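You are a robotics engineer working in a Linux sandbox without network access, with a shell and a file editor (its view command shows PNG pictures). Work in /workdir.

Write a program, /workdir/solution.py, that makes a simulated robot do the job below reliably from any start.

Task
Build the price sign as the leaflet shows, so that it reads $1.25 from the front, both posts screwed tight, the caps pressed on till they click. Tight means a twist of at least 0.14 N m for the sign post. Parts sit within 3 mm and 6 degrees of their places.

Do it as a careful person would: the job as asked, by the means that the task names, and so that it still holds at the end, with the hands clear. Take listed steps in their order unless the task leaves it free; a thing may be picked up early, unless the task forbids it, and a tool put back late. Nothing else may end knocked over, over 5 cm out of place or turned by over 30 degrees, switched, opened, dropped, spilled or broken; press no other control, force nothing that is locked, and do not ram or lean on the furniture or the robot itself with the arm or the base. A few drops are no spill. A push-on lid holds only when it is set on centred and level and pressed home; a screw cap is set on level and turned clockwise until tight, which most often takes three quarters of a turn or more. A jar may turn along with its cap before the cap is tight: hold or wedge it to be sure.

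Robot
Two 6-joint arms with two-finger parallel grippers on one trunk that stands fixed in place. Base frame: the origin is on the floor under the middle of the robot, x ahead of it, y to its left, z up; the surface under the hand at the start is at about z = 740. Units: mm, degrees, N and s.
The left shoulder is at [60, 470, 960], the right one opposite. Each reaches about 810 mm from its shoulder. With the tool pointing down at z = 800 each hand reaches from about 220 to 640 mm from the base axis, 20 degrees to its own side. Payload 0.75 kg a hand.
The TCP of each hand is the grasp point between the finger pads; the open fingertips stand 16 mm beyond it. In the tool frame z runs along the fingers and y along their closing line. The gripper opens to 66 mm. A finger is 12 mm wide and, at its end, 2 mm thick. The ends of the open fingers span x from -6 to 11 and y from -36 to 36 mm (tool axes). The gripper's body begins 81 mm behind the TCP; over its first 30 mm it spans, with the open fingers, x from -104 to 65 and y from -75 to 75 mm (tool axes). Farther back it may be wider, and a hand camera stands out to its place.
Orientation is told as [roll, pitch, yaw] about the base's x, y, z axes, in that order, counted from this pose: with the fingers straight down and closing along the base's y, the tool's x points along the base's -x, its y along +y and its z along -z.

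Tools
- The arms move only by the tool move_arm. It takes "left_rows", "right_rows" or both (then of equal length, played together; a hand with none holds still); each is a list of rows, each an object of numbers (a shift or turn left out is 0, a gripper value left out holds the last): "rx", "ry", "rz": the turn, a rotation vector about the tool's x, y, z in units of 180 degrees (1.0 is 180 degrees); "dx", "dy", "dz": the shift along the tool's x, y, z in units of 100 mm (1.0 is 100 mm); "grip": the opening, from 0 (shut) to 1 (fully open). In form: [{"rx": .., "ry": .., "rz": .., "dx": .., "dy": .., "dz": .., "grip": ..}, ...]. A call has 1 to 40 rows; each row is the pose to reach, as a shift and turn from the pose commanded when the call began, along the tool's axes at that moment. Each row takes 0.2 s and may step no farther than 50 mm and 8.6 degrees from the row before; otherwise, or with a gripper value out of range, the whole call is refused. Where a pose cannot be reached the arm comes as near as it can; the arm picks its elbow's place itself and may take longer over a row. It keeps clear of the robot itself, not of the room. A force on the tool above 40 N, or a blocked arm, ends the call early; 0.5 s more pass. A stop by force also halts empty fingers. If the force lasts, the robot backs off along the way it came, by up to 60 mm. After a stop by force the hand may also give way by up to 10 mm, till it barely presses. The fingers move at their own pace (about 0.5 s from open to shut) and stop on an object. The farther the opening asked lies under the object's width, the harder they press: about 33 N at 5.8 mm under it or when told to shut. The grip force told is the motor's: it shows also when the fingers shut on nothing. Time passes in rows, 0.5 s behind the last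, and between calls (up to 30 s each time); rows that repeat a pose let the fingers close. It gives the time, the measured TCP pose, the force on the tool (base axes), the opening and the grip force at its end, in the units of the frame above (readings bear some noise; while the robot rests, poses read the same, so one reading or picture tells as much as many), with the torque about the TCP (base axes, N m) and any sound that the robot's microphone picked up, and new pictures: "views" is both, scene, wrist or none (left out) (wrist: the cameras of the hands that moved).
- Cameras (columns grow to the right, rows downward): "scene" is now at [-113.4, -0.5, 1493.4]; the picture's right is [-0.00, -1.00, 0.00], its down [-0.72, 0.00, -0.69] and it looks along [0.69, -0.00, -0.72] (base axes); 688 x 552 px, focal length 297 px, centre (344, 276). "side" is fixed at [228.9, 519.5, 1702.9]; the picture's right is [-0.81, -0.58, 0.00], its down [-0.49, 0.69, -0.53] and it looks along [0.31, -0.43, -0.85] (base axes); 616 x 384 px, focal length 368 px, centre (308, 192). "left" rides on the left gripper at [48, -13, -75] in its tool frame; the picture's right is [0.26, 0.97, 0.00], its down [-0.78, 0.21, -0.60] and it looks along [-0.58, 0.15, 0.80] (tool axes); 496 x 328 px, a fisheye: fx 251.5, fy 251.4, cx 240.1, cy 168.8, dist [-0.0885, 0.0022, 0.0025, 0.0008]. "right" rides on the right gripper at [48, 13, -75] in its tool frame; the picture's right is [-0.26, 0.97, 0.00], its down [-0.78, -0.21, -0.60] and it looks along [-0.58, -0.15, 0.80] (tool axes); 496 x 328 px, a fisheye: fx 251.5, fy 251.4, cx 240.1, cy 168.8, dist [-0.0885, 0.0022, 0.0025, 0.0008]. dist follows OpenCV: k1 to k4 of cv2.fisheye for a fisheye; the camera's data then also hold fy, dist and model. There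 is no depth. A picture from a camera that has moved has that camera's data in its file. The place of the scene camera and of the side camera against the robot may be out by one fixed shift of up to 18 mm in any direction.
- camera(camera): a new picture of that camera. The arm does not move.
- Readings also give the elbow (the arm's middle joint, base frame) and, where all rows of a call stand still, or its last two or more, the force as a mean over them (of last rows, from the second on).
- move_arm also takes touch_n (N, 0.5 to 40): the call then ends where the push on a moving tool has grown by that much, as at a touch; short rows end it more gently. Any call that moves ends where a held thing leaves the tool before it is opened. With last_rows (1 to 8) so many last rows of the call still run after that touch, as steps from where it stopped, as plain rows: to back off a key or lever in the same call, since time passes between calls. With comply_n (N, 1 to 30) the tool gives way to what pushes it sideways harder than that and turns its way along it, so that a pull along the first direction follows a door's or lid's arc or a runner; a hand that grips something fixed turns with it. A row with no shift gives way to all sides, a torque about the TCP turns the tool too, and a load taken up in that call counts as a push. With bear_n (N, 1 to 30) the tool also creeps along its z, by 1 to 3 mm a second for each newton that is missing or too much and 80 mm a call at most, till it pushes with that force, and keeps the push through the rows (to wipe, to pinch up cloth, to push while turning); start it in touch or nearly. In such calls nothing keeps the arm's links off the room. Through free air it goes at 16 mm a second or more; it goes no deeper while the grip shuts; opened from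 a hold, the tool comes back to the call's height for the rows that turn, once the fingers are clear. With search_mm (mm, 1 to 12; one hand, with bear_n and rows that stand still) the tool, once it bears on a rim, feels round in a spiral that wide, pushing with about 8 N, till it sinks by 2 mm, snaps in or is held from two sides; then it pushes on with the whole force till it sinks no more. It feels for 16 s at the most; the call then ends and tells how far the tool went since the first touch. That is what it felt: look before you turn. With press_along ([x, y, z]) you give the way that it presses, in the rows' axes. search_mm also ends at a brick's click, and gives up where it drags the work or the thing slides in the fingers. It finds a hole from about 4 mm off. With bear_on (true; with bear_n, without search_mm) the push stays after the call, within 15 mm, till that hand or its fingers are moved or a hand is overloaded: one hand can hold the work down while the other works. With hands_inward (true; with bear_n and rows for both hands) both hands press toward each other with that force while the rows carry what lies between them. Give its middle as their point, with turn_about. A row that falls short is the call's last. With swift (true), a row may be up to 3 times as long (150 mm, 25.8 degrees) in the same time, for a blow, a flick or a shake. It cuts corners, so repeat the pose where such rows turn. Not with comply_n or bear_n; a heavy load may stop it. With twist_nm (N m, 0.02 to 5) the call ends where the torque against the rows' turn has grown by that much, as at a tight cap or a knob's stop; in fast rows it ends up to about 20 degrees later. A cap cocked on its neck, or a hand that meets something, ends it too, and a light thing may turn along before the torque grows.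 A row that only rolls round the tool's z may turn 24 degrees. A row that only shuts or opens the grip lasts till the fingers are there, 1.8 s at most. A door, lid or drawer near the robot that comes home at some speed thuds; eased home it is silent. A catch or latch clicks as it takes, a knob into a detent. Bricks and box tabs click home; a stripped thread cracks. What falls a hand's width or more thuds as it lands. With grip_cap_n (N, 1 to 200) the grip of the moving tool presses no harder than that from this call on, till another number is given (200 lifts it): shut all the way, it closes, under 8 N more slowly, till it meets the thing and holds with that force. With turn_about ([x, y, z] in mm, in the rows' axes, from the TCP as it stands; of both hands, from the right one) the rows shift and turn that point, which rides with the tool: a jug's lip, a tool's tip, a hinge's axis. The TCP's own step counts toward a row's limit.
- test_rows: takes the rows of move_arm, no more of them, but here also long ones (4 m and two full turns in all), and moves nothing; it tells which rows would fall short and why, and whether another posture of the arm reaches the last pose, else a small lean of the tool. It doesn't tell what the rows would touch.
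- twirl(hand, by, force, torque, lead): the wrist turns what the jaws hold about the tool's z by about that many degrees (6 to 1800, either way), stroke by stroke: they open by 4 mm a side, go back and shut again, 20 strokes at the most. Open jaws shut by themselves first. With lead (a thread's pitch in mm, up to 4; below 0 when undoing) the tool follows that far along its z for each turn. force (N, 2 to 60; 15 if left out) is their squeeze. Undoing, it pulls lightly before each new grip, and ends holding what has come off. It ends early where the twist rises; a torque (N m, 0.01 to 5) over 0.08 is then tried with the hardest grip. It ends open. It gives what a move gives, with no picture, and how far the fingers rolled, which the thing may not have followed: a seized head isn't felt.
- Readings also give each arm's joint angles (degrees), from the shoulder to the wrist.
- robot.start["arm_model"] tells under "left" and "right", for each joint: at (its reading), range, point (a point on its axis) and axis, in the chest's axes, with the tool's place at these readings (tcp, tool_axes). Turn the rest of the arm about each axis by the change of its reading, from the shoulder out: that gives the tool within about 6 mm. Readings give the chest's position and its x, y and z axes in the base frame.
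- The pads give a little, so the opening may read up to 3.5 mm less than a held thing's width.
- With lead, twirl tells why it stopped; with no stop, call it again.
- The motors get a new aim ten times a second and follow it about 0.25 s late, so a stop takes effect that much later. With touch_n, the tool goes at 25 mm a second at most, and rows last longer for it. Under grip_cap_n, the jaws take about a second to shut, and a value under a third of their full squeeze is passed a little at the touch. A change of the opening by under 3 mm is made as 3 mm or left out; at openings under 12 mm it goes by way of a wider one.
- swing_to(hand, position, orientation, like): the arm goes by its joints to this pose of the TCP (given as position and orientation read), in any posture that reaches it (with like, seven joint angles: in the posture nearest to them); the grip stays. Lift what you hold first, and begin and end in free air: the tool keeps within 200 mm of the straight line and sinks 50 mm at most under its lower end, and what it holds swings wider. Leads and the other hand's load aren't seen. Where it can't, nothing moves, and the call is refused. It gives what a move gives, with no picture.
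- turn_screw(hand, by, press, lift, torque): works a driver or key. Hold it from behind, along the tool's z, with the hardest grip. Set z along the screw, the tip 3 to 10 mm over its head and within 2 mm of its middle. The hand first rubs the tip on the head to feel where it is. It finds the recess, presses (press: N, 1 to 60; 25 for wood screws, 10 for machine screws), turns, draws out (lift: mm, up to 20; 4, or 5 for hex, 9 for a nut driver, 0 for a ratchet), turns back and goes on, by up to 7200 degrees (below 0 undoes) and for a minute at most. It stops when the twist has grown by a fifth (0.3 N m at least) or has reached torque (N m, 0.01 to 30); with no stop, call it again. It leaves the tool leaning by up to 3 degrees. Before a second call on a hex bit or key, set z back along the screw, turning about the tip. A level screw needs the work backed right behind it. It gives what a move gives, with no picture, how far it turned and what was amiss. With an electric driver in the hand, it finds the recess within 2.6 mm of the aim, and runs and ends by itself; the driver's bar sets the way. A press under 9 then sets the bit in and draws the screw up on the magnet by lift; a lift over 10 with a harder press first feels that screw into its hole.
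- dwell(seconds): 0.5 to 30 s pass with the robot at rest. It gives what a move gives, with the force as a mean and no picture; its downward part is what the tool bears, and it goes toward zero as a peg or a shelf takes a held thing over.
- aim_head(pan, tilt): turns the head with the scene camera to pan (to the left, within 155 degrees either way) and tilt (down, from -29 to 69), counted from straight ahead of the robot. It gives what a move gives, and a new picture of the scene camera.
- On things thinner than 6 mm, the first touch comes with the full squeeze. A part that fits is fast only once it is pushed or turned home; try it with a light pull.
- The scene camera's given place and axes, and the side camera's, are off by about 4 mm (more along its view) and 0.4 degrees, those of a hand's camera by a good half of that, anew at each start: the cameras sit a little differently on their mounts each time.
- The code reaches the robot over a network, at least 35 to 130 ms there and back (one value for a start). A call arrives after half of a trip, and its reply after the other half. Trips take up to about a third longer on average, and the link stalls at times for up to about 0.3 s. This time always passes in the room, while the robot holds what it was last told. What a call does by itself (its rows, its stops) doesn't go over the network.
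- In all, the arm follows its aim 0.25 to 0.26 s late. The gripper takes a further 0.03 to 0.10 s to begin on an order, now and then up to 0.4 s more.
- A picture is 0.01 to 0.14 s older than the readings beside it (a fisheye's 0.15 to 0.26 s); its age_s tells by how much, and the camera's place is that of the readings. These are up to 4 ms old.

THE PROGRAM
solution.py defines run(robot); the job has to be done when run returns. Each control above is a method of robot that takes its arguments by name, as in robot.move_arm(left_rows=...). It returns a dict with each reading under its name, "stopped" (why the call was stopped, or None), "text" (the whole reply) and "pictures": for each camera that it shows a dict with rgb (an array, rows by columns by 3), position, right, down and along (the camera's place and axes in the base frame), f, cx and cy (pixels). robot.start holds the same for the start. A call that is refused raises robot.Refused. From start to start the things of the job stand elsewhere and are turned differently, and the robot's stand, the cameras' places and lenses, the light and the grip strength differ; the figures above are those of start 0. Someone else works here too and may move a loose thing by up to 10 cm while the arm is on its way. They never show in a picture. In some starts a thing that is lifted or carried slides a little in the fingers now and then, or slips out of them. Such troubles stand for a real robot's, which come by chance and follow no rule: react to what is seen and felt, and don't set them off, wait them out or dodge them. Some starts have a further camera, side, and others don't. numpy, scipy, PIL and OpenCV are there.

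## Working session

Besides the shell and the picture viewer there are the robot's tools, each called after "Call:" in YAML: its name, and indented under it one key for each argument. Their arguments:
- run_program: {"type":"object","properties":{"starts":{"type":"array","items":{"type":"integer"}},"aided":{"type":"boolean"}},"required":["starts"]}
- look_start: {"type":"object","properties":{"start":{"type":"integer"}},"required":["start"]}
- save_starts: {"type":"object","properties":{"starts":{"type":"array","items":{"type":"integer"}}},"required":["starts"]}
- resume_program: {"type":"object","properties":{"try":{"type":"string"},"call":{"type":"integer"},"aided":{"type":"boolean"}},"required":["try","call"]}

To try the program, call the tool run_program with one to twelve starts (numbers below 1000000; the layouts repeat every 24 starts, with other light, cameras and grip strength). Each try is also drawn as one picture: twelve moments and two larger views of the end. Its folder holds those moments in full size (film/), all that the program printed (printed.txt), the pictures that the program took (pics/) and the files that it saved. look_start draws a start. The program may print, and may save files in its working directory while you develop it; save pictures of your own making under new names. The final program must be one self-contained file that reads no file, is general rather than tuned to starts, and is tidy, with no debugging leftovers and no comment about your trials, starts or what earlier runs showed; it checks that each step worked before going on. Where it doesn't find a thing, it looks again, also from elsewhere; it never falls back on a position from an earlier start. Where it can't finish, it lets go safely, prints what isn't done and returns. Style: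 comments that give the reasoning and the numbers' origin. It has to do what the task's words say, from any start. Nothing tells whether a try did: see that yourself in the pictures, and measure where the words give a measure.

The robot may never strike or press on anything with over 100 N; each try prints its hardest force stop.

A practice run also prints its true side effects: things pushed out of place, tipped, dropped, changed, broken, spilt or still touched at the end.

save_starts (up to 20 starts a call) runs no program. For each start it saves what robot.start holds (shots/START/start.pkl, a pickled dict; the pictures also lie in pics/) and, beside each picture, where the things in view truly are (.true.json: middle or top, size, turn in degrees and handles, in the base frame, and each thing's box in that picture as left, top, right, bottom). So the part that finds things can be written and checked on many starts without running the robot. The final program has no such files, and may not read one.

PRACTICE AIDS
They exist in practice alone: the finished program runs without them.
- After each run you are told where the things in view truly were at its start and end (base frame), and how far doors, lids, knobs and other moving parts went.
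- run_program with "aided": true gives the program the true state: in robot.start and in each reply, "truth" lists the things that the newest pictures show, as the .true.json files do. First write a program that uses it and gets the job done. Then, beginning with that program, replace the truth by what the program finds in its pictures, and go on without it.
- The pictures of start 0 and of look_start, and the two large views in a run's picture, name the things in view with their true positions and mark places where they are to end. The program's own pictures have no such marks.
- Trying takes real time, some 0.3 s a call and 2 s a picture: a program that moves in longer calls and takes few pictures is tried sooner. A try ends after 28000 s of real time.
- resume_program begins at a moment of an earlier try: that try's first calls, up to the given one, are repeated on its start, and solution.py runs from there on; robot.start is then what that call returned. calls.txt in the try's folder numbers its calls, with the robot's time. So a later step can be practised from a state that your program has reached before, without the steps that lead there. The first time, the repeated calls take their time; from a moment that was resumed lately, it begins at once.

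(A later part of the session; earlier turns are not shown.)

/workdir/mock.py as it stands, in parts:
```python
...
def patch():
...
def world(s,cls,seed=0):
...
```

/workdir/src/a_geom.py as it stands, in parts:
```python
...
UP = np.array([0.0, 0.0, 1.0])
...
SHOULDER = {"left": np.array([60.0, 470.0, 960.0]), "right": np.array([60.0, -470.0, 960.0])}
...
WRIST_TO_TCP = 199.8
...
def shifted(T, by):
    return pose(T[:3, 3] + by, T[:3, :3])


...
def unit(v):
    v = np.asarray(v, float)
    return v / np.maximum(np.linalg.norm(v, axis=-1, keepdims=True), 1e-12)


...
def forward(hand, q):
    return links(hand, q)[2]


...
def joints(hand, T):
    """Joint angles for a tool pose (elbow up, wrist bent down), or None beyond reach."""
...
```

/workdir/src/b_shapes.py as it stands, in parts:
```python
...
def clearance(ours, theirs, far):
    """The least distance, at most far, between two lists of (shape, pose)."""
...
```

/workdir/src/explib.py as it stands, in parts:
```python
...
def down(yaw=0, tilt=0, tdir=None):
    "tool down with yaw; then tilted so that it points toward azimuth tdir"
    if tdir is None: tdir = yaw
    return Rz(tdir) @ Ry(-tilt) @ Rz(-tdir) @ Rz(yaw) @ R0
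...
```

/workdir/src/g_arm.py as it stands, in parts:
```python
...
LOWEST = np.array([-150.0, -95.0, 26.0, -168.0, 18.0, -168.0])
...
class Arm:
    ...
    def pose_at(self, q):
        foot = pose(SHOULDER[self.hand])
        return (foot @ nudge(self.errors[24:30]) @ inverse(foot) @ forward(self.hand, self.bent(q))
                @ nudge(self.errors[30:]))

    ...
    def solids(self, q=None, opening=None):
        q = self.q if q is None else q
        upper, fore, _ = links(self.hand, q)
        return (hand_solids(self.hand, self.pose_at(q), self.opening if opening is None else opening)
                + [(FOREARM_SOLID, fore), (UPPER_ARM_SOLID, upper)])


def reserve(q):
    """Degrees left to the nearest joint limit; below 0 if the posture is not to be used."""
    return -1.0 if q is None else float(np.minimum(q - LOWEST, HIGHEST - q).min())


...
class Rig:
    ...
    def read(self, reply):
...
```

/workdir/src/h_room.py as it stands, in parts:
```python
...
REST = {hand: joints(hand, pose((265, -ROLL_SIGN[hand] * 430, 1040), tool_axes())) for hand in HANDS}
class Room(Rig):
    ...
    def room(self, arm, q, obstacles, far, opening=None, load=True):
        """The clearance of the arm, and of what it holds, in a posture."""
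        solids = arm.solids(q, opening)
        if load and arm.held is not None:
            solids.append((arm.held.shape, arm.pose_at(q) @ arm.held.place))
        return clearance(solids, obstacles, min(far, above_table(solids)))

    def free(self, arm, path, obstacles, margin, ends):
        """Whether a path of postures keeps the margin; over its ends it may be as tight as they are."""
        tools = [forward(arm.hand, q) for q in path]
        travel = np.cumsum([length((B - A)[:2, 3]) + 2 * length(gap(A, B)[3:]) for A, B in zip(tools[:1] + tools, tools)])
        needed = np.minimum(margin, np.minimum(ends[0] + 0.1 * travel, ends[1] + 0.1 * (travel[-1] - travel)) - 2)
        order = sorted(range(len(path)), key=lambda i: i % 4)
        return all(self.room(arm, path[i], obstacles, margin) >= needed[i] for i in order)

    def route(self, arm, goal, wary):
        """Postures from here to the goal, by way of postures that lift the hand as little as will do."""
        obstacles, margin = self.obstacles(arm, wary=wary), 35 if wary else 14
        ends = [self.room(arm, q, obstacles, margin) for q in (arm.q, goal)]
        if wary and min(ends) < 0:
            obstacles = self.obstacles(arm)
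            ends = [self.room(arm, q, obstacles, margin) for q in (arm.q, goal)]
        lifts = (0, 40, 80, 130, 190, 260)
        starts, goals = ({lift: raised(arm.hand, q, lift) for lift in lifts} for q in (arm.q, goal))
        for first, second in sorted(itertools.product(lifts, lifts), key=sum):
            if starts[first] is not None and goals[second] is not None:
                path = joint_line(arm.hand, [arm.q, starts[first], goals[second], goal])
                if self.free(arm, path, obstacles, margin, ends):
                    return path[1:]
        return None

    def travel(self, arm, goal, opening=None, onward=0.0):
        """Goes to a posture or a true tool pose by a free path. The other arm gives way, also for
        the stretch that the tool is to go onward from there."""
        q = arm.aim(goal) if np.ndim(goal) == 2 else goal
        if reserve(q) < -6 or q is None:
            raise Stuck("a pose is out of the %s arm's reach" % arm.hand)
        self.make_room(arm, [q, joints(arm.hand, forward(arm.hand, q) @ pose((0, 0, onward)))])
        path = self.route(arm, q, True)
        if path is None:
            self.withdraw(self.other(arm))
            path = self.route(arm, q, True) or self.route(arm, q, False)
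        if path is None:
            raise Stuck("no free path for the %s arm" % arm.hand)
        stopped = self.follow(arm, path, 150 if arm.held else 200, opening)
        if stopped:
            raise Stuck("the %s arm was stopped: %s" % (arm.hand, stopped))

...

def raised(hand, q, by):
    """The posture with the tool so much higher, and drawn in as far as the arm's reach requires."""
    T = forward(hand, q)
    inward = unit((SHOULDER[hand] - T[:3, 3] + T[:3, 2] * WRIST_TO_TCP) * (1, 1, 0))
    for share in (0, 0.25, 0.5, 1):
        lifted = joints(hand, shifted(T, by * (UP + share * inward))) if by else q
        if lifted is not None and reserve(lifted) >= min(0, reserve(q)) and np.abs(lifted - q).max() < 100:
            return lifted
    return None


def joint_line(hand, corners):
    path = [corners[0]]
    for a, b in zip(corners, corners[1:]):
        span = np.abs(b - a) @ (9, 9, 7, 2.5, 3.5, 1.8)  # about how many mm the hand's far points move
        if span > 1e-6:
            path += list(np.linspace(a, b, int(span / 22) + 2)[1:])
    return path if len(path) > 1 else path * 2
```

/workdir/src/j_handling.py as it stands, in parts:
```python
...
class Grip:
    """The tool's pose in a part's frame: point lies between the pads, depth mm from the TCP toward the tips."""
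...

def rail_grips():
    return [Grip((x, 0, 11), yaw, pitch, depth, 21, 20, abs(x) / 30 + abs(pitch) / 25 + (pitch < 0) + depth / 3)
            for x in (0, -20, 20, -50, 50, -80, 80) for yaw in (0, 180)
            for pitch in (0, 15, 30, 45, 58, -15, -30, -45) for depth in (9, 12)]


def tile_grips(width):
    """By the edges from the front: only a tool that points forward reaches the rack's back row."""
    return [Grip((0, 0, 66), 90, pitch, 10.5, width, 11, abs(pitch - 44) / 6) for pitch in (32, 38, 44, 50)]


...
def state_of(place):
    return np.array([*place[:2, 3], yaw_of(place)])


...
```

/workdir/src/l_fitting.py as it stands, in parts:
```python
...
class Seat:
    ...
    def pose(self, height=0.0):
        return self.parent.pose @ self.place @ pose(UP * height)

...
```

```bash
cd /workdir; cat src/i_finding.py
```

```text
# ---------------------------------------------------------------------------
# Finding things: colours say where a thing may be, its edges whether it is there.
# ---------------------------------------------------------------------------

# The table between the robot's deck, the leaflets, the neighbouring kit and the wall.
TABLE_GRID = np.array(list(itertools.product(np.arange(205, 745, 4.0), np.arange(-480, 700, 4.0), [TABLE])))


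def likeness(view, camera):
    """For each stuff a picture that tells from 0 to 1 how much a pixel looks like it.
    Colours count against the table's, which takes out the light's strength and cast."""
    pixels = view.project(carry(inverse(camera.pose), TABLE_GRID[::23]))
    u, v = np.round(pixels[view.sees(pixels)]).astype(int).T
    smooth = cv2.GaussianBlur(view.rgb, (0, 0), 0.8) + 8
    table = smooth[v, u][smooth[v, u, 0] > 1.1 * smooth[v, u, 2]]  # wood is the only large thing redder than blue
    r, g, b = np.log(smooth / (np.median(table, 0) if len(table) else 128)).transpose(2, 0, 1)
    blue, red, yellow = ramp(b - r, 0.65, 0.95), ramp(r - g, 0.25, 0.55), ramp(g - b, 0.3, 0.6)
    grey = np.maximum(ramp(b - r, 0.1, 0.25) * ramp(-r, 0.1, 0.3), ramp(-g, 0.55, 0.85))
    return {BLUE: blue, RED: red, YELLOW: yellow, WHITE: ramp(b, 0.2, 0.4) * (1 - blue), DARK: grey * (1 - blue) * (1 - red)}


def covered(view, camera, small, large):
    """The pixels on which these solids are seen, with a margin."""
    mask, back = np.zeros((view.height, view.width), np.uint8), inverse(camera.pose)
    for shape, place in small:
        points = carry(back @ place, shape.skin)
        points = points[unit(points)[:, 2] > 0.3]
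        if len(points):
            cv2.fillConvexPoly(mask, cv2.convexHull(np.round(view.project(points)).astype(np.int32)), 1)
    rows, columns = np.mgrid[0:view.height:4, 0:view.width:4]
    far = view.rays(np.c_[columns.ravel(), rows.ravel()] + 1.5) * 2000
    for shape, place in large:
        there = inverse(back @ place)
        hidden = shape.hides(there[:3, 3], carry(there, far), 0).reshape(rows.shape)
        mask |= np.kron(hidden, np.ones((4, 4), np.uint8))[:view.height, :view.width]
    return (cv2.dilate(mask, np.ones((5, 5), np.uint8)) > 0) | ~view.usable


UNSEEN = 0.3  # what a hidden point counts, between the 0 of a wrong look and the 1 of the right one


def peaks(scores, places, most):
    """The best few (score, place) that lie apart."""
    found = []
    while len(found) < most and scores.max(initial=0) > 0.42:
        found.append((scores.max(), places[scores.argmax()]))
        scores = np.where(length(places - found[-1][1]) < 25, 0, scores)
    return found


def colour_sightings(view, camera, like, hidden, points, rests, grid, most):
    """The few (score, pose) at which a thing's points fall best on its colour. rests are the ways in which
    it may lie at the origin, grid the places to try."""
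    back = inverse(camera.pose)
    image = cv2.GaussianBlur(np.where(hidden, UNSEEN, like).astype(np.float32), (0, 0), 0.8)
    wide = cv2.dilate(image, np.ones((7, 7), np.uint8))

    def values(image, P):
        P = carry(back, P)
        return np.where(P[..., 2] > 20, view.sample(image, view.project(P)), UNSEEN).mean(1)

    found, kept = [], []
    for rest in rests:
        turned = carry(rest, points)
        places = grid[np.concatenate([values(wide, part[:, None] + turned[:6]) > 0.5 for part in np.array_split(grid, 4)])]
        if len(places):
            places = places[::len(places) // 8000 + 1]
            found += [(score, shifted(rest, at)) for score, at in peaks(values(image, places[:, None] + turned), places, most)]
    for score, place in sorted(found, key=lambda item: -item[0]):
        if len(kept) < most and all(length(carry(place, points) - carry(other, points)).mean() > 12 for _, other in kept):
            kept.append((score, place))
    return kept


def post_sightings(view, camera, hidden, grid, most):
    """Chrome has no colour of its own: the few (score, pose) at which a post's sides fall best on edges."""
    level = np.log(cv2.GaussianBlur(view.rgb, (0, 0), 0.7) + 12)
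    du, dv = (cv2.Sobel(level, cv2.CV_32F, *order, scale=1 / 8) for order in ((1, 0), (0, 1)))
    # For each of twelve directions, where an edge runs that way rather than across it.
    edges = np.array([cv2.dilate(ramp(length(c * du + s * dv) - 1.5 * length(c * dv - s * du), 0.005, 0.04), np.ones((2, 2)))
                      for c, s in zip(np.cos(np.arange(12) * np.pi / 12), np.sin(np.arange(12) * np.pi / 12))])
    edges[:, hidden] = UNSEEN
    back = inverse(camera.pose)
    grid = grid[view.sees(view.project(carry(back, grid + 20 * UP))) & (carry(back, grid)[:, 2] > 20)]
    side, scores = unit(np.cross(UP, grid - camera.pose[:3, 3])), np.zeros(len(grid))
    rows = SHAPES["post"].rounds[::4, 2:4]
    for radius, z in rows:
        ends = [view.project(carry(back, grid + s * radius * side + z * UP)) for s in (-1, 1)]
        direction = np.round(np.arctan2(*(ends[1] - ends[0]).T[::-1]) * 12 / np.pi).astype(int) % 12
        for u, v in (np.ceil(end).astype(int).T for end in ends):
            scores += edges[direction, v.clip(0, view.height - 1), u.clip(0, view.width - 1)] / (2 * len(rows))
    return [(score, pose(at)) for score, at in peaks(scores, grid, most)]


def scattered(points):
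    return np.random.default_rng(0).permutation(points)[:90]


def turns(angles, rest=pose()):
    return [pose(R=rot_z(angle)) @ rest for angle in angles]


# For each kind: its stuff, points that show this stuff, and how it may stand on the table.
# The rack and the stand, which face the robot, are known by the plain rims of the tiles and of the red card in them.
LOOKS = {
    "rack": (YELLOW, scattered([np.add(at, (0.84 * x, -3, z)) for kind, at in CONTENTS["rack"]
                                for x in (SHAPES[kind].low[0], SHAPES[kind].high[0]) for z in range(18, 72, 9)]),
             turns(range(-130, -49, 4))),
    "stand": (RED, scattered([(x, 20, z) for x in range(-88, 89, 11)
                              for z in (21 if abs(x) > 70 else 74 - 14 * (x / 95) ** 2, 81 - 14 * (x / 95) ** 2)]),
              turns(range(-130, -49, 8))),
    "base": (BLUE, scattered(SHAPES["base"].skin * 0.96), turns(range(0, 180, 4))),
    "tile rail": (DARK, scattered(SHAPES["tile rail"].skin * (1, 0.8, 0.9)), turns(range(0, 180, 3))),
    "grooved rail": (DARK, scattered(SHAPES["grooved rail"].skin * (1, 0.8, 0.9)), turns(range(0, 180, 3))),
    "cap": (RED, scattered(SHAPES["cap"].skin * 0.8), turns([0])),
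    "post": (CHROME, None, None),
}
# The stuffs for which each kind could be taken.
MISTAKEN = {"base": (DARK,), "rack": (DARK,), "stand": (DARK,), "tile rail": (DARK, CHROME),
            "grooved rail": (DARK, CHROME), "tile": (YELLOW, DARK, CHROME), "point tile": (YELLOW, DARK, CHROME),
            "cap": (RED,), "header card": (RED, WHITE, DARK), "foot card": (WHITE, DARK), "post": ()}
# Slots that tell the base's front from its back, and the tile rail from the grooved one: points in the
# slots, and the steps from there to points that are plain on either.
MARKS = {"base": ([(x, FOOT_SLOT_Y, BASE_TOP - 1) for x in range(-14, 15, 4)], [(0, -2 * FOOT_SLOT_Y, 0)]),
         "tile rail": ([(x, 0, 19) for x in (-86, -80, -74, -4, 4, 74, 80, 86)], [(0, -7.5, 1), (0, 7.5, 1)])}


def in_sight(view, camera, points, hiders):
    """The pixels of points in the room, and which of them the picture shows."""
    P = carry(inverse(camera.pose), points)
    pixels = view.project(P)
    seen = (P[:, 2] > 5) & view.sees(pixels)
    for shape, place in hiders:
        back = inverse(place)
        seen[seen] = ~shape.hides(carry(back, camera.pose[:3, 3]), carry(back, points[seen]), 0.5)
    return pixels, seen


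def slot_contrast(view, camera, kind, place, hiders):
    """How much darker, as a logarithm, a base's or rail's marks are than plain; None if they are hidden."""
    points, steps = MARKS["base" if kind == "base" else "tile rail"]
    points = np.add(points, (0, 0, 2 * (kind == "grooved rail")))
    levels, seen = [], True
    for step in [(0, 0, 0)] + steps:
        pixels, shown = in_sight(view, camera, carry(place, points + step), hiders)
        levels.append(np.log(view.sample(view.rgb, pixels[None])[0].mean(1) + 8))
        seen = seen & shown
    return float(np.mean((np.mean(levels[1:], 0) - levels[0])[seen])) if np.sum(seen) >= 4 else None


# The middle lines of the price's characters, in mm on a tile's face.
STROKES = {"$": [(7, 11), (4, 16), (-3, 16), (-7, 11), (-5, 5), (5, -5), (7, -11), (3, -16), (-4, -16), (-7, -11)],
           "1": [(-4, 12), (3, 17), (3, -18)],
           "2": [(-7, 10), (-4, 17), (3, 17), (7, 11), (5, 3), (-6, -13), (-7, -17), (8, -17)],
           "5": [(7, 17), (-6, 17), (-6, 1), (0, 5), (6, 1), (7, -10), (3, -17), (-3, -17), (-7, -10)]}


def read_tile(view, camera, tile, hiders):
    """How well a tile's face matches each character; nothing if the face is hidden."""
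    x, z = np.meshgrid(np.arange(-16, 17.0), np.arange(69, 13, -1.0))
    points = carry(tile.pose, np.c_[x.ravel(), np.full(x.size, -TILE_THICK / 2), z.ravel()])
    pixels, seen = in_sight(view, camera, points, hiders)
    if seen.mean() < 0.95:
        return {}
    level = np.log(view.sample(view.rgb, pixels.reshape(*x.shape, 2))[..., 0] + 8)
    ink, scores = (np.percentile(level, 85, axis=1, keepdims=True) - level).astype(np.float32), {}
    for sign, stroke in STROKES.items():
        glyph = cv2.polylines(np.zeros((48, 26), np.float32), [np.array(stroke) * (1, -1) + (13, 24)], False, 1, 3)
        scores[sign] = cv2.matchTemplate(ink, cv2.GaussianBlur(glyph, (0, 0), 1.3), cv2.TM_CCOEFF_NORMED).max()
    return scores


STATION_HEIGHT = 995.0  # the fingers then pass 90 mm above the tallest loose thing
SWEEP = [np.array([x, y, TABLE]) for x in (540.0, 360.0) for y in (300.0, 100.0, -100.0, -300.0, 500.0)]


class Finding(Room):
    def __init__(self, robot):
        super().__init__(robot)
        self.head, self.views = None, []

    def expect(self, kind):
        """A thing of the kit that is yet to be found."""
        body = self.add(kind, pose(), np.zeros(6))
        body.lost = True
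        for part, at in CONTENTS.get(kind, ()):
            self.add(part, pose(at), sigmas((2, 1, 0.6) if kind == "stand" else (0.5, 0.4, 0.3), (1.5, 0.4, 0.5)), body)
        return body

    def overview(self):
        view = View(self.robot.camera(camera="scene")["pictures"]["scene"])
        if self.head is None:
            self.head = self.belief.add(Body("camera", view.given), sigmas(9.0, 0.4))
        return view, self.head

    def lay(self, body, place, shift, angle):
        """The body lies on the table at place, give or take so many mm and degrees."""
        self.belief.put(body, None, place, np.zeros(6))
        self.belief.loosen(body, on_table(body, shift, angle))

    def sightings(self, body, view, camera):
        stuff, points, rests = LOOKS[body.kind]
        known = [other for other in self.bodies if not other.missing]
        small = [(other.shape, other.pose) for other in known if stuff in MISTAKEN[other.kind]]
        small += [solid for arm in self.arms.values() if arm is not camera.parent for solid in arm.solids()]
        hidden = covered(view, camera, small, FIXTURES + [(NEIGHBOUR_KIT, rack.pose) for rack in known if rack.kind == "rack"])
        if stuff == CHROME:
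            grid = TABLE_GRID
            for other in known:
                at, shape = carry(inverse(other.pose), grid), other.shape
                grid = grid[np.any((at < shape.low - 9) | (at > shape.high + 9), 1)]
            return post_sightings(view, camera, hidden, grid, 8)
        view.likeness = view.likeness or likeness(view, camera)
        return colour_sightings(view, camera, view.likeness[stuff], hidden, points, rests, TABLE_GRID, 5)

    def search(self, body, view, camera):
        """Looks for a lost body all over one picture."""
        hiders, shape = self.hiders(camera, body, True), FILLED.get(body.kind)
        old, finds = (body.parent, body.place), []
        for score, place in self.sightings(body, view, camera):
            self.lay(body, place, *((15.0, 6.0) if body.kind == "stand" else (5.0, 3.0)))
            match = self.belief.match(view, camera, body, hiders, shape=shape)
            # A far cap is too small for its edges to tell; chrome, which has only edges, must show them well.
            share = match.share if match else score * (body.kind == "cap")
            if share > (0.76 if body.kind == "post" else 0.5) and share + score > 1.1:
                place = self.made_out(body, place @ nudge(match.moved) if match else place, view, camera, hiders)
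                finds += [] if place is None else [(share + score, place)]
        if not finds:
            self.belief.put(body, *old, sigmas(3.0, 3.0))
            body.lost = True
            return False
        place = max(finds, key=lambda find: find[0])[1]
        body.place, body.checked = place, False
        self.lay(body, standing(*place[:2, 3], yaw_of(place)), 10.0 + length(place[:3, 3] - camera.pose[:3, 3]) / 200, 2.5)
        match = self.belief.match(view, camera, body, hiders, shape=shape)
        if match and match.share > 0.5:
            self.belief.accept(match, camera, body)
        return True

    def made_out(self, body, place, view, camera, hiders):
        """The pose of a find, a base's turned to have its slot in front; None if the find stands in another thing
        or is the other rail."""
        others = [(other.shape, other.pose) for other in self.bodies if not other.missing and not other.rides_on(body)]
        if clearance([(body.shape, place)], others, 1) < -4:
            return None
        if body.kind != "base" and not body.kind.endswith("rail"):
            return place
        contrast = slot_contrast(view, camera, body.kind, place, hiders)
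        if contrast is None:
            return None
        if body.kind == "base":
            return place @ pose(R=rot_z(180 * (contrast < 0))) if abs(contrast) > 0.15 else None
        # The tile rail's slots are darker by 0.7 and more; the grooved rail is plain there to within 0.1.
        return place if (contrast > 0.35) == (body.kind == "tile rail") else None

    def review(self, views):
        """Fits all that the pictures (view, camera) show, and notes which loose things are no longer where they were.
        Gives for each body in view the best share of its outline that was found."""
        shares, plain = {}, set()
        for view, camera in views:
            for body, match in self.study(view, camera).items():
                shares[body] = max(match.share, shares.get(body, 0.0))
                plain |= {body} if len(match.outline.pixels) > (18 if body.kind == "cap" else 45) else set()
        for body in plain:
            body.checked |= shares[body] > (0.68 if body.kind == "post" else 0.55)
            if body.parent is None and shares[body] < (0.25 if body.checked else 0.42):
                body.lost = True
        return shares

    def look(self, *arms):
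        self.call("dwell", seconds=0.5)  # the pictures are a quarter of a second old
        self.views = [(self.picture(arm), arm.camera) for arm in arms]
        return self.review(self.views)

    def search_all(self, views):
        for kind in LOOKS:
            for body in self.all(kind):
                # The red card would pass for a cap.
                if body.lost and not (kind == "cap" and self.all("stand")[0].lost):
                    any(self.search(body, *view) for view in views)

    def peer(self, point, tried, yaws=range(-120, 121, 30)):
        """Looks down on a point between a hand's fingers, from a place that is not among those tried for it."""
        options = []
        for arm, yaw, ahead in itertools.product(self.arms.values(), yaws, (140, 70, 200)):
            at = point[:2] - ahead * rot_z(yaw)[:2, 0]
            for height in (STATION_HEIGHT, STATION_HEIGHT + 60):
                q = arm.aim(pose((*at, height), tool_axes(yaw)), 1)
                new = min([length(at - old) for aim, old in tried if length(aim - point) < 60] + [160])
                if reserve(q) > 5 and new > 60:
                    cost = (np.abs(q - arm.q).max() / 90 + abs(ahead - 140) / 100 + (height - STATION_HEIGHT) / 50
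                            + 3 * bool(arm.held) - new / 60)
                    options.append((cost, at, arm, q))
        for _, at, arm, q in sorted(options, key=lambda option: option[0]):
            if self.room(arm, q, self.obstacles(arm, other_arm=False), 25) >= 25:
                tried.append((point, at))
                self.travel(arm, q, None if arm.held else FULL_OPENING)
                return self.look(arm)
        self.views = []
        return {}

    def find(self, patience):
        """Looks from ever more places until all loose things are found and have been seen from close by."""
        tried, swept, misses, overviewed = [], [], collections.Counter(), False
        for _ in range(patience):
            self.search_all(self.views)
            doubtful = [body for body in self.bodies if body.parent is None and (body.lost or not body.checked)]
            if not doubtful:
                return
            # Posts first, since the arms keep clear only of those that they know.
            body = min(doubtful, key=lambda body: (body.lost, body.kind != "post"))
            if not body.lost:
                share = self.peer(body.pose[:3, 3], tried).get(body, 0.0)
                misses[body] += 1
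                if not body.checked and misses[body] % 3 == 0:
                    body.checked, body.lost = share > 0.5, share <= 0.5
            elif not overviewed:
                for arm in self.arms.values():
                    self.withdraw(arm)
                self.views, overviewed = [self.overview()], True
            else:
                # Where it was seen last, then ever farther from there.
                last = body.pose[:3, 3] * (1, 1, 0) + TABLE * UP
                points = SWEEP + [last] * int(last[0] > 0)
                swept.append(min(points, key=lambda point: length(point - last) * (last[0] > 0)
                                 + 250 * sum(length(point - old) < 1 for old in swept)))
                self.peer(swept[-1], tried)

    def read_tiles(self, rack):
        """The tile for each character of the price."""
        tiles, tried, read = self.all("tile"), [], {}
        for x in (0, -50, 50, 0, -50, 50):
            facing = int(yaw_of(rack.pose)) + 90
            shares = self.peer(carry(rack.pose, (x, 30, 0)), tried, (facing, facing - 20, facing + 20))
            for (view, camera), tile in itertools.product(self.views, tiles):
                scores = read_tile(view, camera, tile, self.hiders(camera, tile)) if shares.get(tile, 0) > 0.6 else {}
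                sign = max(scores, key=scores.get, default=None)
                # The right character matches by about 0.9, the most similar wrong one by 0.75.
                if sign and scores[sign] > read.get(sign, (0.82, None))[0]:
                    read[sign] = scores[sign], tile
            if len({tile for _, tile in read.values()}) == len(STROKES):
                return {".": self.all("point tile")[0], **{sign: tile for sign, (_, tile) in read.items()}}
        raise Stuck("the tiles cannot be read")
```

```bash
cd /workdir; python - <<'E'
import re
p='src/j_handling.py'; s=open(p).read()
old=s[s.index('def rail_grips():'):s.index('def tile_grips')]
new='''def rail_grips():
    """Near its ends the hand may also lean about the rail, which reaches some 40 mm farther."""
    return [Grip((x, 0, 11 + abs(lean) / 6), yaw, pitch, depth, 21, 20 - abs(lean) / 3,
                 abs(x) / 30 + abs(pitch) / 25 + (pitch < 0) + depth / 3 + abs(lean) / 4, lean)
            for x in (0, -20, 20, -50, 50, -80, 80) for yaw in (0, 180)
            for pitch in (0, 15, 30, 45, 58, -15, -30, -45) for depth in (9, 12)
            for lean in ((0, -7, 7, -13, 13) if abs(x) == 80 and depth == 9 else (0,))]


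'''
open(p,'w').write(s.replace(old,new))
E
cat mockall.sh; time python mock.py 6 10 -v 2>&1 | tail -50
```

```text
(python mock.py $1 0 1 2 3 4 5 6 7 8 9 10 11 > /tmp/a.txt 2>&1 & python mock.py $1 12 13 14 15 16 17 18 19 20 21 22 23 > /tmp/b.txt 2>&1; wait; cat /tmp/a.txt /tmp/b.txt | sed -E 's/(pot:l0 )+/P /; s/(tie:r[0-9]+ |poe:r[0-9]+ )+/T /; s/pot:l45 //g' | cut -c1-250 > /tmp/c.txt; grep -c -v STUCK /tmp/c.txt; grep -E "STUCK|Error" /tmp/c.txt)
   left takes stud yaw 330 pitch 0 at [-112.     7.5   25.5] t=8
   left takes stud yaw 345 pitch 0 at [112.    7.5  25.5] t=26
   left takes post yaw 240 pitch 0 at [ 1.    1.73 93.  ] t=46
   left takes post yaw 240 pitch 0 at [ 1.    1.73 93.  ] t=78
   left takes post yaw 240 pitch 0 at [ 1.    1.73 93.  ] t=99
   left takes post yaw 240 pitch 0 at [ 1.    1.73 93.  ] t=126
   left takes post's foot yaw 45 pitch 45 at [ 0.  0. 24.] t=151
   left takes post's foot yaw 15 pitch 45 at [ 0.  0. 24.] t=169
   left takes tile rail yaw 0 pitch 0 at [-20.   0.  11.] t=189
   left takes grooved rail yaw 180 pitch -30 at [-80.     0.    12.17] t=231
   right takes tile yaw 90 pitch 44 at [ 0.  0. 66.] t=262
   right takes tile yaw 90 pitch 44 at [ 0.  0. 66.] t=300
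   right takes point tile yaw 90 pitch 44 at [ 0.  0. 66.] t=331
   right takes tile yaw 90 pitch 44 at [ 0.  0. 66.] t=361
   right takes tile yaw 90 pitch 44 at [ 0.  0. 66.] t=393
   left takes grooved rail yaw 0 pitch 15 at [ 0.  0. 11.] t=426
   left takes cap yaw 270 pitch 0 at [0. 0. 7.] t=459
   left takes cap yaw 330 pitch 0 at [0. 0. 7.] t=496
   left takes header card yaw 0 pitch 15 at [ 0.  0. 71.] t=531
   left takes foot card yaw 0 pitch 0 at [ 0.  0. 43.] t=567
6 cpu 24 t=608 std:l0 std:l0 pot:l0 pot:l0 pot:l0 pot:l0 pot:l45 pot:l45 til:l0 grl:l-30 tie:r44 tie:r44 poe:r44 tie:r44 tie:r44 grl:l15 cap:l0 cap:l0 hed:l15/-2 fod:l0/0 
   left takes stud yaw 300 pitch 0 at [112.    7.5  25.5] t=9
   left takes post yaw 240 pitch 0 at [ 1.    1.73 93.  ] t=30
   left takes post yaw 240 pitch 0 at [ 1.    1.73 93.  ] t=62
   left takes post yaw 210 pitch 0 at [ 1.73  1.   93.  ] t=83
   left takes post yaw 210 pitch 0 at [ 1.73  1.   93.  ] t=111
   left takes post's foot yaw 45 pitch 45 at [ 0.  0. 24.] t=136
   left takes post's foot yaw 345 pitch 52 at [ 0.  0. 24.] t=155
   right takes tile rail yaw 0 pitch 0 at [ 0.  0. 11.] t=173
   left takes tile rail yaw 0 pitch 15 at [ 0.  0. 11.] t=207
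   right takes grooved rail yaw 180 pitch 0 at [ 0.  0. 11.] t=249
   right takes tile yaw 90 pitch 32 at [ 0.  0. 66.] t=272
   right takes tile yaw 90 pitch 32 at [ 0.  0. 66.] t=306
   right takes point tile yaw 90 pitch 32 at [ 0.  0. 66.] t=336
   right takes tile yaw 90 pitch 44 at [ 0.  0. 66.] t=365
   right takes tile yaw 90 pitch 44 at [ 0.  0. 66.] t=398
   left takes grooved rail yaw 0 pitch 15 at [ 0.  0. 11.] t=433
   left takes cap yaw 240 pitch 0 at [0. 0. 7.] t=465
   left takes cap yaw 180 pitch 0 at [0. 0. 7.] t=502
   left takes header card yaw 180 pitch -15 at [ 0.  0. 71.] t=542
   left takes foot card yaw 180 pitch 0 at [ 0.  0. 43.] t=590
10 cpu 41 t=596 std:l0 pot:l0 pot:l0 pot:l0 pot:l0 pot:l45 pot:l52 til:r0 til:l15 grl:r0 tie:r32 tie:r32 poe:r32 tie:r44 tie:r44 grl:l15 cap:l0 cap:l0 hed:l-15/2 fod:l0/0 STUCK the foot card: no free path for the left arm bring approach travel
real	0m53.094s
user	1m5.439s
sys	0m0.056s
```

```bash
cd /workdir; cat t31.py | head -40; cat > t33.py <<'E'
from mock import *
import mock, pickle
patch()
s=int(sys.argv[1]); R=world(s,Job,0)
steps=list(R.steps())[1:]
for name,step in steps[:-1]: step()
r0=Room.route
def route(self,arm,goal,wary):
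    out=r0(self,arm,goal,wary)
    if out is None:
        obstacles=self.obstacles(arm); ends=[self.room(arm,q,obstacles,35) for q in (arm.q,goal)]
        print('fail',wary,arm.q,goal,ends, arm.pose[:3,3], arm.pose_at(goal)[:3,3], state_of(self.base.pose))
        for l in (0,40,80,130,190,260):
            a,b=raised(arm.hand,arm.q,l),raised(arm.hand,goal,l)
            print(l,a,None if a is None else self.room(arm,a,obstacles,35),b,None if b is None else self.room(arm,b,obstacles,35))
        for q in joint_line(arm.hand,[goal,raised(arm.hand,goal,130)]): print('   ',arm.pose_at(q)[:3,3],self.room(arm,q,obstacles,35))
    return out
Room.route=route
try: steps[-1][1]()
except Stuck as e: print(e)
E
(python t33.py 10 > /tmp/a.txt 2>&1 & python t33.py 20 > /tmp/b.txt 2>&1; wait; head -30 /tmp/a.txt;  head -30 /tmp/b.txt)
```

```text
import sys; sys.argv=['x']
exec(open('mock.py').read().split("if __name__")[0]); patch()
def built(s,state):
    R=world(s,Job); b=R.base; b.place=standing(*state)
    for p,x in zip(R.all('post'),(112,-112)): R.belief.put(p,b,pose((x,7.5,16.2)),np.zeros(6))
    for p,x in zip(R.all('cap'),(112,-112)): R.belief.put(p,b,pose((x,7.5,152.2)),np.zeros(6))
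    R.belief.put(R.all('tile rail')[0],b,pose((0,7.5,56.2)),np.zeros(6)); R.belief.put(R.all('grooved rail')[0],b,pose((0,7.5,130.2)),np.zeros(6))
    for sg,x in zip(PRICE,SLOT_X): R.belief.put(R.tiles[sg],b,pose((x,7.5,62.2)),np.zeros(6))
    R.belief.put(R.all('header card')[0],b,pose((0,7.5,141.2)),np.zeros(6)); return R
if __name__=='__main__':
  for state in ((370,135,-28),(400,160,-10),(340,110,-46)):
    R=built(0,state); card=R.all('foot card')[0]; arm=R.left
    print(state,[(g.yaw,g.pitch,round(sc,1)) for sc,a,g in R.takings(card,card.pose,Errand([],0),4)][:8])
    for ang in (16,18,20):
      for g in GRIPS['foot card']:
        if g.cost<=1 and abs(gap(g.place,g.approach)[3])<1:
            T=R.base.pose@pose((0,-32.5,11.5),rot_x(ang))@g.place; q=arm.aim(T); S=arm.solids(q,12)
            print(ang,g.yaw,g.pitch,q.round(),[round(clearance(S[i:j],R.obstacles(arm,[card],other_arm=False),30),1) for i,j in ((0,2),(2,3),(3,4),(4,6))]) if state[0]==370 or ang==18 and g.pitch==0 else 0
fail True [ 9.9  52.4  52.18 -0.   75.42 99.9 ] [  60.65   47.34   59.85  -12.34   86.79 -130.03] [np.float64(14.799999999999985), np.float64(16.962482028648957)] [616.  373.  820.5] [342.55  54.49 841.3 ] [359.17 113.65 -12.89]
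0 [ 9.9  52.4  52.18 -0.   75.42 99.9 ] 14.799999999999985 [  60.65   47.34   59.85  -12.34   86.79 -130.03] 16.962482028648957
40 [ 9.9  49.99 49.01 -0.   81.   99.9 ] 35 [  60.65   44.8    56.76  -12.33   92.3  -131.24] 21.13482210480616
80 [ 9.9  48.69 43.79 -0.   87.52 99.9 ] 35 [  60.65   43.2    51.98  -12.46   98.53 -132.61] 35
130 [ 9.9  49.68 32.34 -0.   97.98 99.9 ] 35 [  60.65   43.08   42.65  -12.94  107.75 -134.74] 35
190 [ 9.9  34.54 48.38 -0.   97.08 99.9 ] 35 [  60.65   30.02   54.08  -13.07  109.34 -135.13] 20.426466206759187
260 [  9.9   34.51  34.63  -0.   110.87  99.9 ] 35 [  60.65   12.24   68.13  -13.4   112.98 -136.05] 35
    [342.55  54.49 841.3 ] 16.962482028648957
    [343.55  53.16 851.95] 17.733874781913357
    [344.38  52.07 862.67] 18.652892274446216
    [345.02  51.22 873.44] 18.90737760781556
    [345.49  50.61 884.25] 24.445707671438832
    [345.76  50.24 895.1 ] 32.67816977701399
    [345.86  50.12 905.98] 35
    [345.77  50.24 916.88] 35
    [345.5   50.61 927.78] 35
    [345.04  51.21 938.69] 33.526232604629584
    [344.39  52.06 949.58] 33.02379103000183
    [343.56  53.15 960.45] 32.715762469166755
    [342.55  54.49 971.3 ] 35
fail True [ 9.9  52.4  52.18 -0.   75.42 99.9 ] [  60.65   47.34   59.85  -12.34   86.79 -130.03] [np.float64(14.799999999999985), np.float64(16.962482028648957)] [616.  373.  820.5] [342.55  54.49 841.3 ] [359.17 113.65 -12.89]
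0 [ 9.9  52.4  52.18 -0.   75.42 99.9 ] 14.799999999999985 [  60.65   47.34   59.85  -12.34   86.79 -130.03] 16.962482028648957
40 [ 9.9  49.99 49.01 -0.   81.   99.9 ] 35 [  60.65   44.8    56.76  -12.33   92.3  -131.24] 21.13482210480616
80 [ 9.9  48.69 43.79 -0.   87.52 99.9 ] 35 [  60.65   43.2    51.98  -12.46   98.53 -132.61] 35
130 [ 9.9  49.68 32.34 -0.   97.98 99.9 ] 35 [  60.65   43.08   42.65  -12.94  107.75 -134.74] 35
190 [ 9.9  34.54 48.38 -0.   97.08 99.9 ] 35 [  60.65   30.02   54.08  -13.07  109.34 -135.13] 20.426466206759187
260 [  9.9   34.51  34.63  -0.   110.87  99.9 ] 35 [  60.65   12.24   68.13  -13.4   112.98 -136.05] 35
    [342.55  54.49 841.3 ] 16.962482028648957
    [343.55  53.16 851.95] 17.733874781913357
    [344.38  52.07 862.67] 18.652892274446216
fail True [ 14.81  55.59  45.96  -0.    78.45 104.81] [  60.39   45.73   62.92  -12.34   85.38 -129.65] [np.float64(14.799999999999894), np.float64(16.96248202864816)] [616.  323.  820.5] [340.94  61.83 841.3 ] [357.21 121.08 -12.56]
0 [ 14.81  55.59  45.96  -0.    78.45 104.81] 14.799999999999894 [  60.39   45.73   62.92  -12.34   85.38 -129.65] 16.96248202864816
40 [ 14.81  53.51  42.27  -0.    84.22 104.81] 35 [  60.39   43.07   59.97  -12.3    90.87 -130.85] 21.134822104805693
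80 [ 14.81  52.88  35.82  -0.    91.29 104.81] 35 [  60.39   41.29   55.47  -12.39   97.   -132.2 ] 35
130 [ 14.81  41.26  47.97  -0.    90.78 104.81] 35 [  60.39   40.73   46.91  -12.8   105.9  -134.22] 35
190 [ 14.81  38.08  42.14  -0.    99.78 104.81] 35 [  60.39   28.17   57.16  -12.95  108.16 -134.76] 20.425122849846147
260 [ 14.81  18.12  61.56  -0.   100.31 104.81] 35 [  60.39   10.72   70.24  -13.32  112.41 -135.82] 35
    [340.94  61.83 841.3 ] 16.96248202864816
    [341.99  60.44 852.9 ] 18.11407136110236
    [342.84  59.33 864.58] 18.406273092376438
    [343.47  58.49 876.33] 20.81365793217394
    [343.9   57.93 888.13] 25.702000995967566
    [344.12  57.65 899.97] 34.931179068530305
    [344.12  57.64 911.85] 35
    [343.91  57.92 923.74] 35
    [343.49  58.48 935.64] 34.57474315188445
    [342.85  59.32 947.55] 33.11881427025918
    [342.    60.43 959.43] 32.50552119322408
    [340.94  61.83 971.3 ] 35
fail True [ 14.81  55.59  45.96  -0.    78.45 104.81] [  60.39   45.73   62.92  -12.34   85.38 -129.65] [np.float64(14.799999999999894), np.float64(16.96248202864816)] [616.  323.  820.5] [340.94  61.83 841.3 ] [357.21 121.08 -12.56]
0 [ 14.81  55.59  45.96  -0.    78.45 104.81] 14.799999999999894 [  60.39   45.73   62.92  -12.34   85.38 -129.65] 16.96248202864816
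40 [ 14.81  53.51  42.27  -0.    84.22 104.81] 35 [  60.39   43.07   59.97  -12.3    90.87 -130.85] 21.134822104805693
80 [ 14.81  52.88  35.82  -0.    91.29 104.81] 35 [  60.39   41.29   55.47  -12.39   97.   -132.2 ] 35
130 [ 14.81  41.26  47.97  -0.    90.78 104.81] 35 [  60.39   40.73   46.91  -12.8   105.9  -134.22] 35
190 [ 14.81  38.08  42.14  -0.    99.78 104.81] 35 [  60.39   28.17   57.16  -12.95  108.16 -134.76] 20.425122849846147
260 [ 14.81  18.12  61.56  -0.   100.31 104.81] 35 [  60.39   10.72   70.24  -13.32  112.41 -135.82] 35
    [340.94  61.83 841.3 ] 16.96248202864816
    [341.99  60.44 852.9 ] 18.11407136110236
    [342.84  59.33 864.58] 18.406273092376438
    [343.47  58.49 876.33] 20.81365793217394
```

```bash
cd /workdir; python - <<'E'
p='src/h_room.py'; s=open(p).read()
old=s[s.index('        for first, second in sorted(itertools.product(lifts, lifts), key=sum):'):s.index('    def travel(')]
new='''        pairs = [(starts[first], goals[second]) for first, second in sorted(itertools.product(lifts, lifts), key=sum)
                 if starts[first] is not None and goals[second] is not None]
        # The hand is wide, so it may have to roll before it sets out, or after, or go round by its place of rest.
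        for detour in (lambda a, b: [], lambda a, b: [np.r_[a[:5], b[5]]], lambda a, b: [np.r_[b[:5], a[5]]],
                       lambda a, b: [np.r_[REST[arm.hand][:5], b[5]]]):
            for a, b in pairs:
                path = joint_line(arm.hand, [arm.q, a, *detour(a, b), b, goal])
                if self.free(arm, path, obstacles, margin, ends):
                    return path[1:]
        return None

'''
open(p,'w').write(s.replace(old,new))
E
(python mock.py 10 > /tmp/a.txt 2>&1 & python mock.py 20 > /tmp/b.txt 2>&1; wait; cat /tmp/a.txt /tmp/b.txt)
```

```text
10 cpu 69 t=604 std:l0 pot:l0 pot:l0 pot:l0 pot:l0 pot:l45 pot:l52 til:r0 til:l15 grl:r0 tie:r32 tie:r32 poe:r32 tie:r44 tie:r44 grl:l15 cap:l0 cap:l0 hed:l-15/2 fod:l0/0 STUCK the foot card: no free path for the left arm bring approach travel
20 cpu 53 t=609 std:l0 std:l0 pot:l0 pot:l0 pot:l0 pot:l0 pot:l45 pot:l45 til:r0 til:l15 grl:r0 tie:r32 tie:r32 poe:r32 tie:r38 tie:r44 grl:l15 cap:l0 cap:l0 hed:l30/-2 fod:l0/0 STUCK the foot card: no free path for the left arm bring approach travel
```

```bash
cd /workdir; cat > t33.py <<'E'
from mock import *
import mock, pickle
patch()
s=int(sys.argv[1]); R=world(s,Job,0)
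steps=list(R.steps())[1:]
for name,step in steps[:-1]: step()
r0=Room.route
def route(self,arm,goal,wary):
    out=r0(self,arm,goal,wary)
    if out is None:
        obstacles=self.obstacles(arm); 
        a,b=raised(arm.hand,arm.q,130),raised(arm.hand,goal,130)
        for q in joint_line(arm.hand,[arm.q,a,np.r_[a[:5],b[5]],b,goal]): 
            S=arm.solids(q); print('   ',q.round(),arm.pose_at(q)[:3,3].round(),round(self.room(arm,q,obstacles,35),1),[round(clearance([x],obstacles,35)) for x in S])
        sys.exit()
    return out
Room.route=route
try: steps[-1][1]()
except Stuck as e: print(e)
E
python t33.py 20 | awk 'NR%2==0' | cut -c1-150
```

```text
    [ 15.  54.  46.  -0.  80. 105.] [614. 324. 835.] 29.6 [35, 35, 35, 35, 35, 35]
    [ 15.  51.  47.  -0.  83. 105.] [609. 325. 865.] 35 [35, 35, 35, 35, 35, 35]
    [ 15.  48.  47.  -0.  85. 105.] [602. 327. 894.] 35 [35, 35, 35, 35, 35, 35]
    [ 15.  44.  48.  -0.  88. 105.] [594. 329. 922.] 35 [35, 35, 35, 35, 35, 35]
    [ 15.  41.  48.  -0.  91. 105.] [585. 331. 950.] 35 [35, 35, 35, 35, 35, 35]
    [15. 41. 48. -0. 91. 81.] [585. 331. 950.] 35 [35, 35, 35, 35, 35, 35]
    [15. 41. 48. -0. 91. 57.] [585. 331. 950.] 35 [35, 35, 35, 35, 35, 35]
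    [15. 41. 48. -0. 91. 33.] [585. 331. 950.] 35 [35, 35, 35, 35, 35, 35]
    [15. 41. 48. -0. 91.  9.] [585. 331. 950.] 35 [35, 35, 35, 35, 35, 35]
    [ 15.  41.  48.  -0.  91. -15.] [585. 331. 950.] 35 [35, 35, 35, 35, 35, 35]
    [ 15.  41.  48.  -0.  91. -39.] [585. 331. 950.] 35 [35, 35, 35, 35, 35, 35]
    [ 15.  41.  48.  -0.  91. -63.] [585. 331. 950.] 35 [35, 35, 35, 35, 35, 35]
    [ 15.  41.  48.  -0.  91. -86.] [585. 331. 950.] 35 [35, 35, 35, 35, 35, 35]
    [  15.   41.   48.   -0.   91. -110.] [585. 331. 950.] 35 [35, 35, 35, 35, 35, 35]
    [  15.   41.   48.   -0.   91. -134.] [585. 331. 950.] 35 [35, 35, 35, 35, 35, 35]
    [  19.   41.   48.   -1.   92. -134.] [572. 302. 951.] 35 [35, 35, 35, 35, 35, 35]
    [  22.   41.   48.   -2.   93. -134.] [557. 273. 953.] 35 [35, 35, 35, 35, 35, 35]
    [  26.   41.   48.   -3.   95. -134.] [541. 246. 954.] 35 [35, 35, 35, 35, 35, 35]
    [  30.   41.   48.   -4.   96. -134.] [523. 220. 955.] 35 [35, 35, 35, 35, 35, 35]
    [  34.   41.   48.   -5.   97. -134.] [504. 195. 957.] 35 [35, 35, 35, 35, 35, 35]
    [  38.   41.   47.   -6.   98. -134.] [484. 171. 958.] 35 [35, 35, 35, 35, 35, 35]
    [  41.   41.   47.   -7.  100. -134.] [462. 149. 960.] 20.8 [34, 21, 35, 35, 35, 35]
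    [  45.   41.   47.   -9.  101. -134.] [440. 129. 962.] 4.6 [16, 6, 35, 35, 35, 35]
    [  49.   41.   47.  -10.  102. -134.] [416. 110. 964.] -2.1 [-2, 0, 35, 35, 35, 35]
    [  53.   41.   47.  -11.  103. -134.] [392.  92. 966.] 7.9 [14, 17, 35, 35, 35, 35]
    [  57.   41.   47.  -12.  105. -134.] [367.  76. 969.] 25.6 [33, 35, 35, 35, 35, 35]
    [  60.   41.   47.  -13.  106. -134.] [341.  62. 971.] 35 [35, 35, 35, 35, 35, 35]
    [  60.   42.   50.  -13.  102. -133.] [343.  59. 948.] 33.1 [35, 35, 35, 35, 35, 35]
    [  60.   43.   53.  -13.   98. -133.] [344.  58. 924.] 35 [35, 35, 35, 35, 35, 35]
    [  60.   43.   56.  -13.   95. -132.] [344.  58. 900.] 34.9 [35, 35, 35, 35, 35, 35]
    [  60.   44.   59.  -12.   91. -131.] [343.  58. 876.] 20.8 [35, 35, 21, 35, 35, 35]
    [  60.   45.   61.  -12.   87. -130.] [342.  60. 853.] 18.1 [35, 35, 18, 35, 35, 35]
```

```bash
cd /workdir; python - <<'E'
p='src/h_room.py'; s=open(p).read()
old=s[s.index('        lifts = (0, 40, 80, 130, 190, 260)'):s.index('    def travel(')]
new='''        up, down = ladder(arm.hand, arm.q), ladder(arm.hand, goal)
        # The hand is wide, so it may have to roll before it sets out or after it has arrived.
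        for detour in (lambda a, b: [], lambda a, b: [np.r_[a[:5], b[5]]], lambda a, b: [np.r_[b[:5], a[5]]]):
            for i, j in sorted(itertools.product(range(len(up)), range(len(down))), key=sum):
                path = joint_line(arm.hand, up[:i + 1] + detour(up[i], down[j]) + down[j::-1])
                if self.free(arm, path, obstacles, margin, ends):
                    return path[1:]
        return None

'''
s=s.replace(old,new)
old=s[s.index('def raised('):s.index('def joint_line')]
new='''def ladder(hand, q):
    """Ever higher postures: the tool goes straight up, drawn in as far as the arm's reach requires;
    from there on the whole arm swings up."""
    T, rungs = forward(hand, q), [q]
    inward = unit((SHOULDER[hand] - T[:3, 3] + T[:3, 2] * WRIST_TO_TCP) * (1, 1, 0))
    for by in (40, 80, 130):
        lifted = (joints(hand, shifted(T, by * (UP + share * inward))) for share in (0, 0.25, 0.5))
        rungs += [p for p in lifted if p is not None and reserve(p) >= min(0, reserve(q)) and np.abs(p - q).max() < 100][:1]
    while len(rungs) < 7 and rungs[-1][1] - 8 > LOWEST[1]:
        rungs.append(rungs[-1] - (0, 8, 0, 0, 0, 0))
    return rungs


'''
s=s.replace(old,new)
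open(p,'w').write(s)
E
grep -n "raised" src/*.py; time bash mockall.sh; cut -c1-20 /tmp/c.txt | tr '\n' ';'
```

```text
Still running in the background as job /tmp/bash_jobs.1000/85a5c6a2ade3 (pid 5312).
```

```bash
cd /workdir; J=/tmp/bash_jobs.1000/85a5c6a2ade3; ls $J; cat $J/stdout $J/stderr; cat /tmp/a.txt /tmp/b.txt | cut -c1-30,200-400
```

```text
pid
rc
stderr
stdout
waiter
24
0 cpu 50 t=622 til:l;1 cpu 48 t=681 P std;2 cpu 62 t=689 std:r;3 cpu 61 t=650 std:r;4 cpu 72 t=633 til:l;5 cpu 52 t=643 std:l;6 cpu 50 t=611 std:l;7 cpu 51 t=632 std:l;8 cpu 40 t=711 std:l;9 cpu 52 t=669 std:r;10 cpu 66 t=644 std:;11 cpu 43 t=694 std:;12 cpu 56 t=692 std:;13 cpu 45 t=648 std:;14 cpu 38 t=589 std:;15 cpu 58 t=687 std:;16 cpu 59 t=709 std:;17 cpu 43 t=634 std:;18 cpu 51 t=756 P st;19 cpu 57 t=702 std:;20 cpu 73 t=646 std:;21 cpu 37 t=652 std:;22 cpu 52 t=615 std:;23 cpu 57 t=627 std:;
real	10m47.647s
user	21m13.128s
sys	0m0.271s
0 cpu 50 t=622 til:l0 std:l0 s
1 cpu 48 t=681 pot:l0 std:l35 
2 cpu 62 t=689 std:r35 std:r0 
3 cpu 61 t=650 std:r20 std:l0 
4 cpu 72 t=633 til:l0 std:l0 s
5 cpu 52 t=643 std:l0 std:l0 s
6 cpu 50 t=611 std:l0 std:l0 p
7 cpu 51 t=632 std:l0 std:l0 p
8 cpu 40 t=711 std:l0 std:l35 
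9 cpu 52 t=669 std:r20 pot:l25
10 cpu 66 t=644 std:l0 pot:l0 
11 cpu 43 t=694 std:l0 std:l20
12 cpu 56 t=692 std:r20 std:l3
13 cpu 45 t=648 std:l0 std:l35
14 cpu 38 t=589 std:l0 pot:l0 
15 cpu 58 t=687 std:l35 std:l0
16 cpu 59 t=709 std:l0 std:l0 
17 cpu 43 t=634 std:l0 pot:l0 
18 cpu 51 t=756 pot:l0 std:l0 od:l0/0 
19 cpu 57 t=702 std:l0 std:l20
20 cpu 73 t=646 std:l0 std:l0 
21 cpu 37 t=652 std:l0 std:l20
22 cpu 52 t=615 std:l0 pot:l0 
23 cpu 57 t=627 std:r20 pot:l0
```

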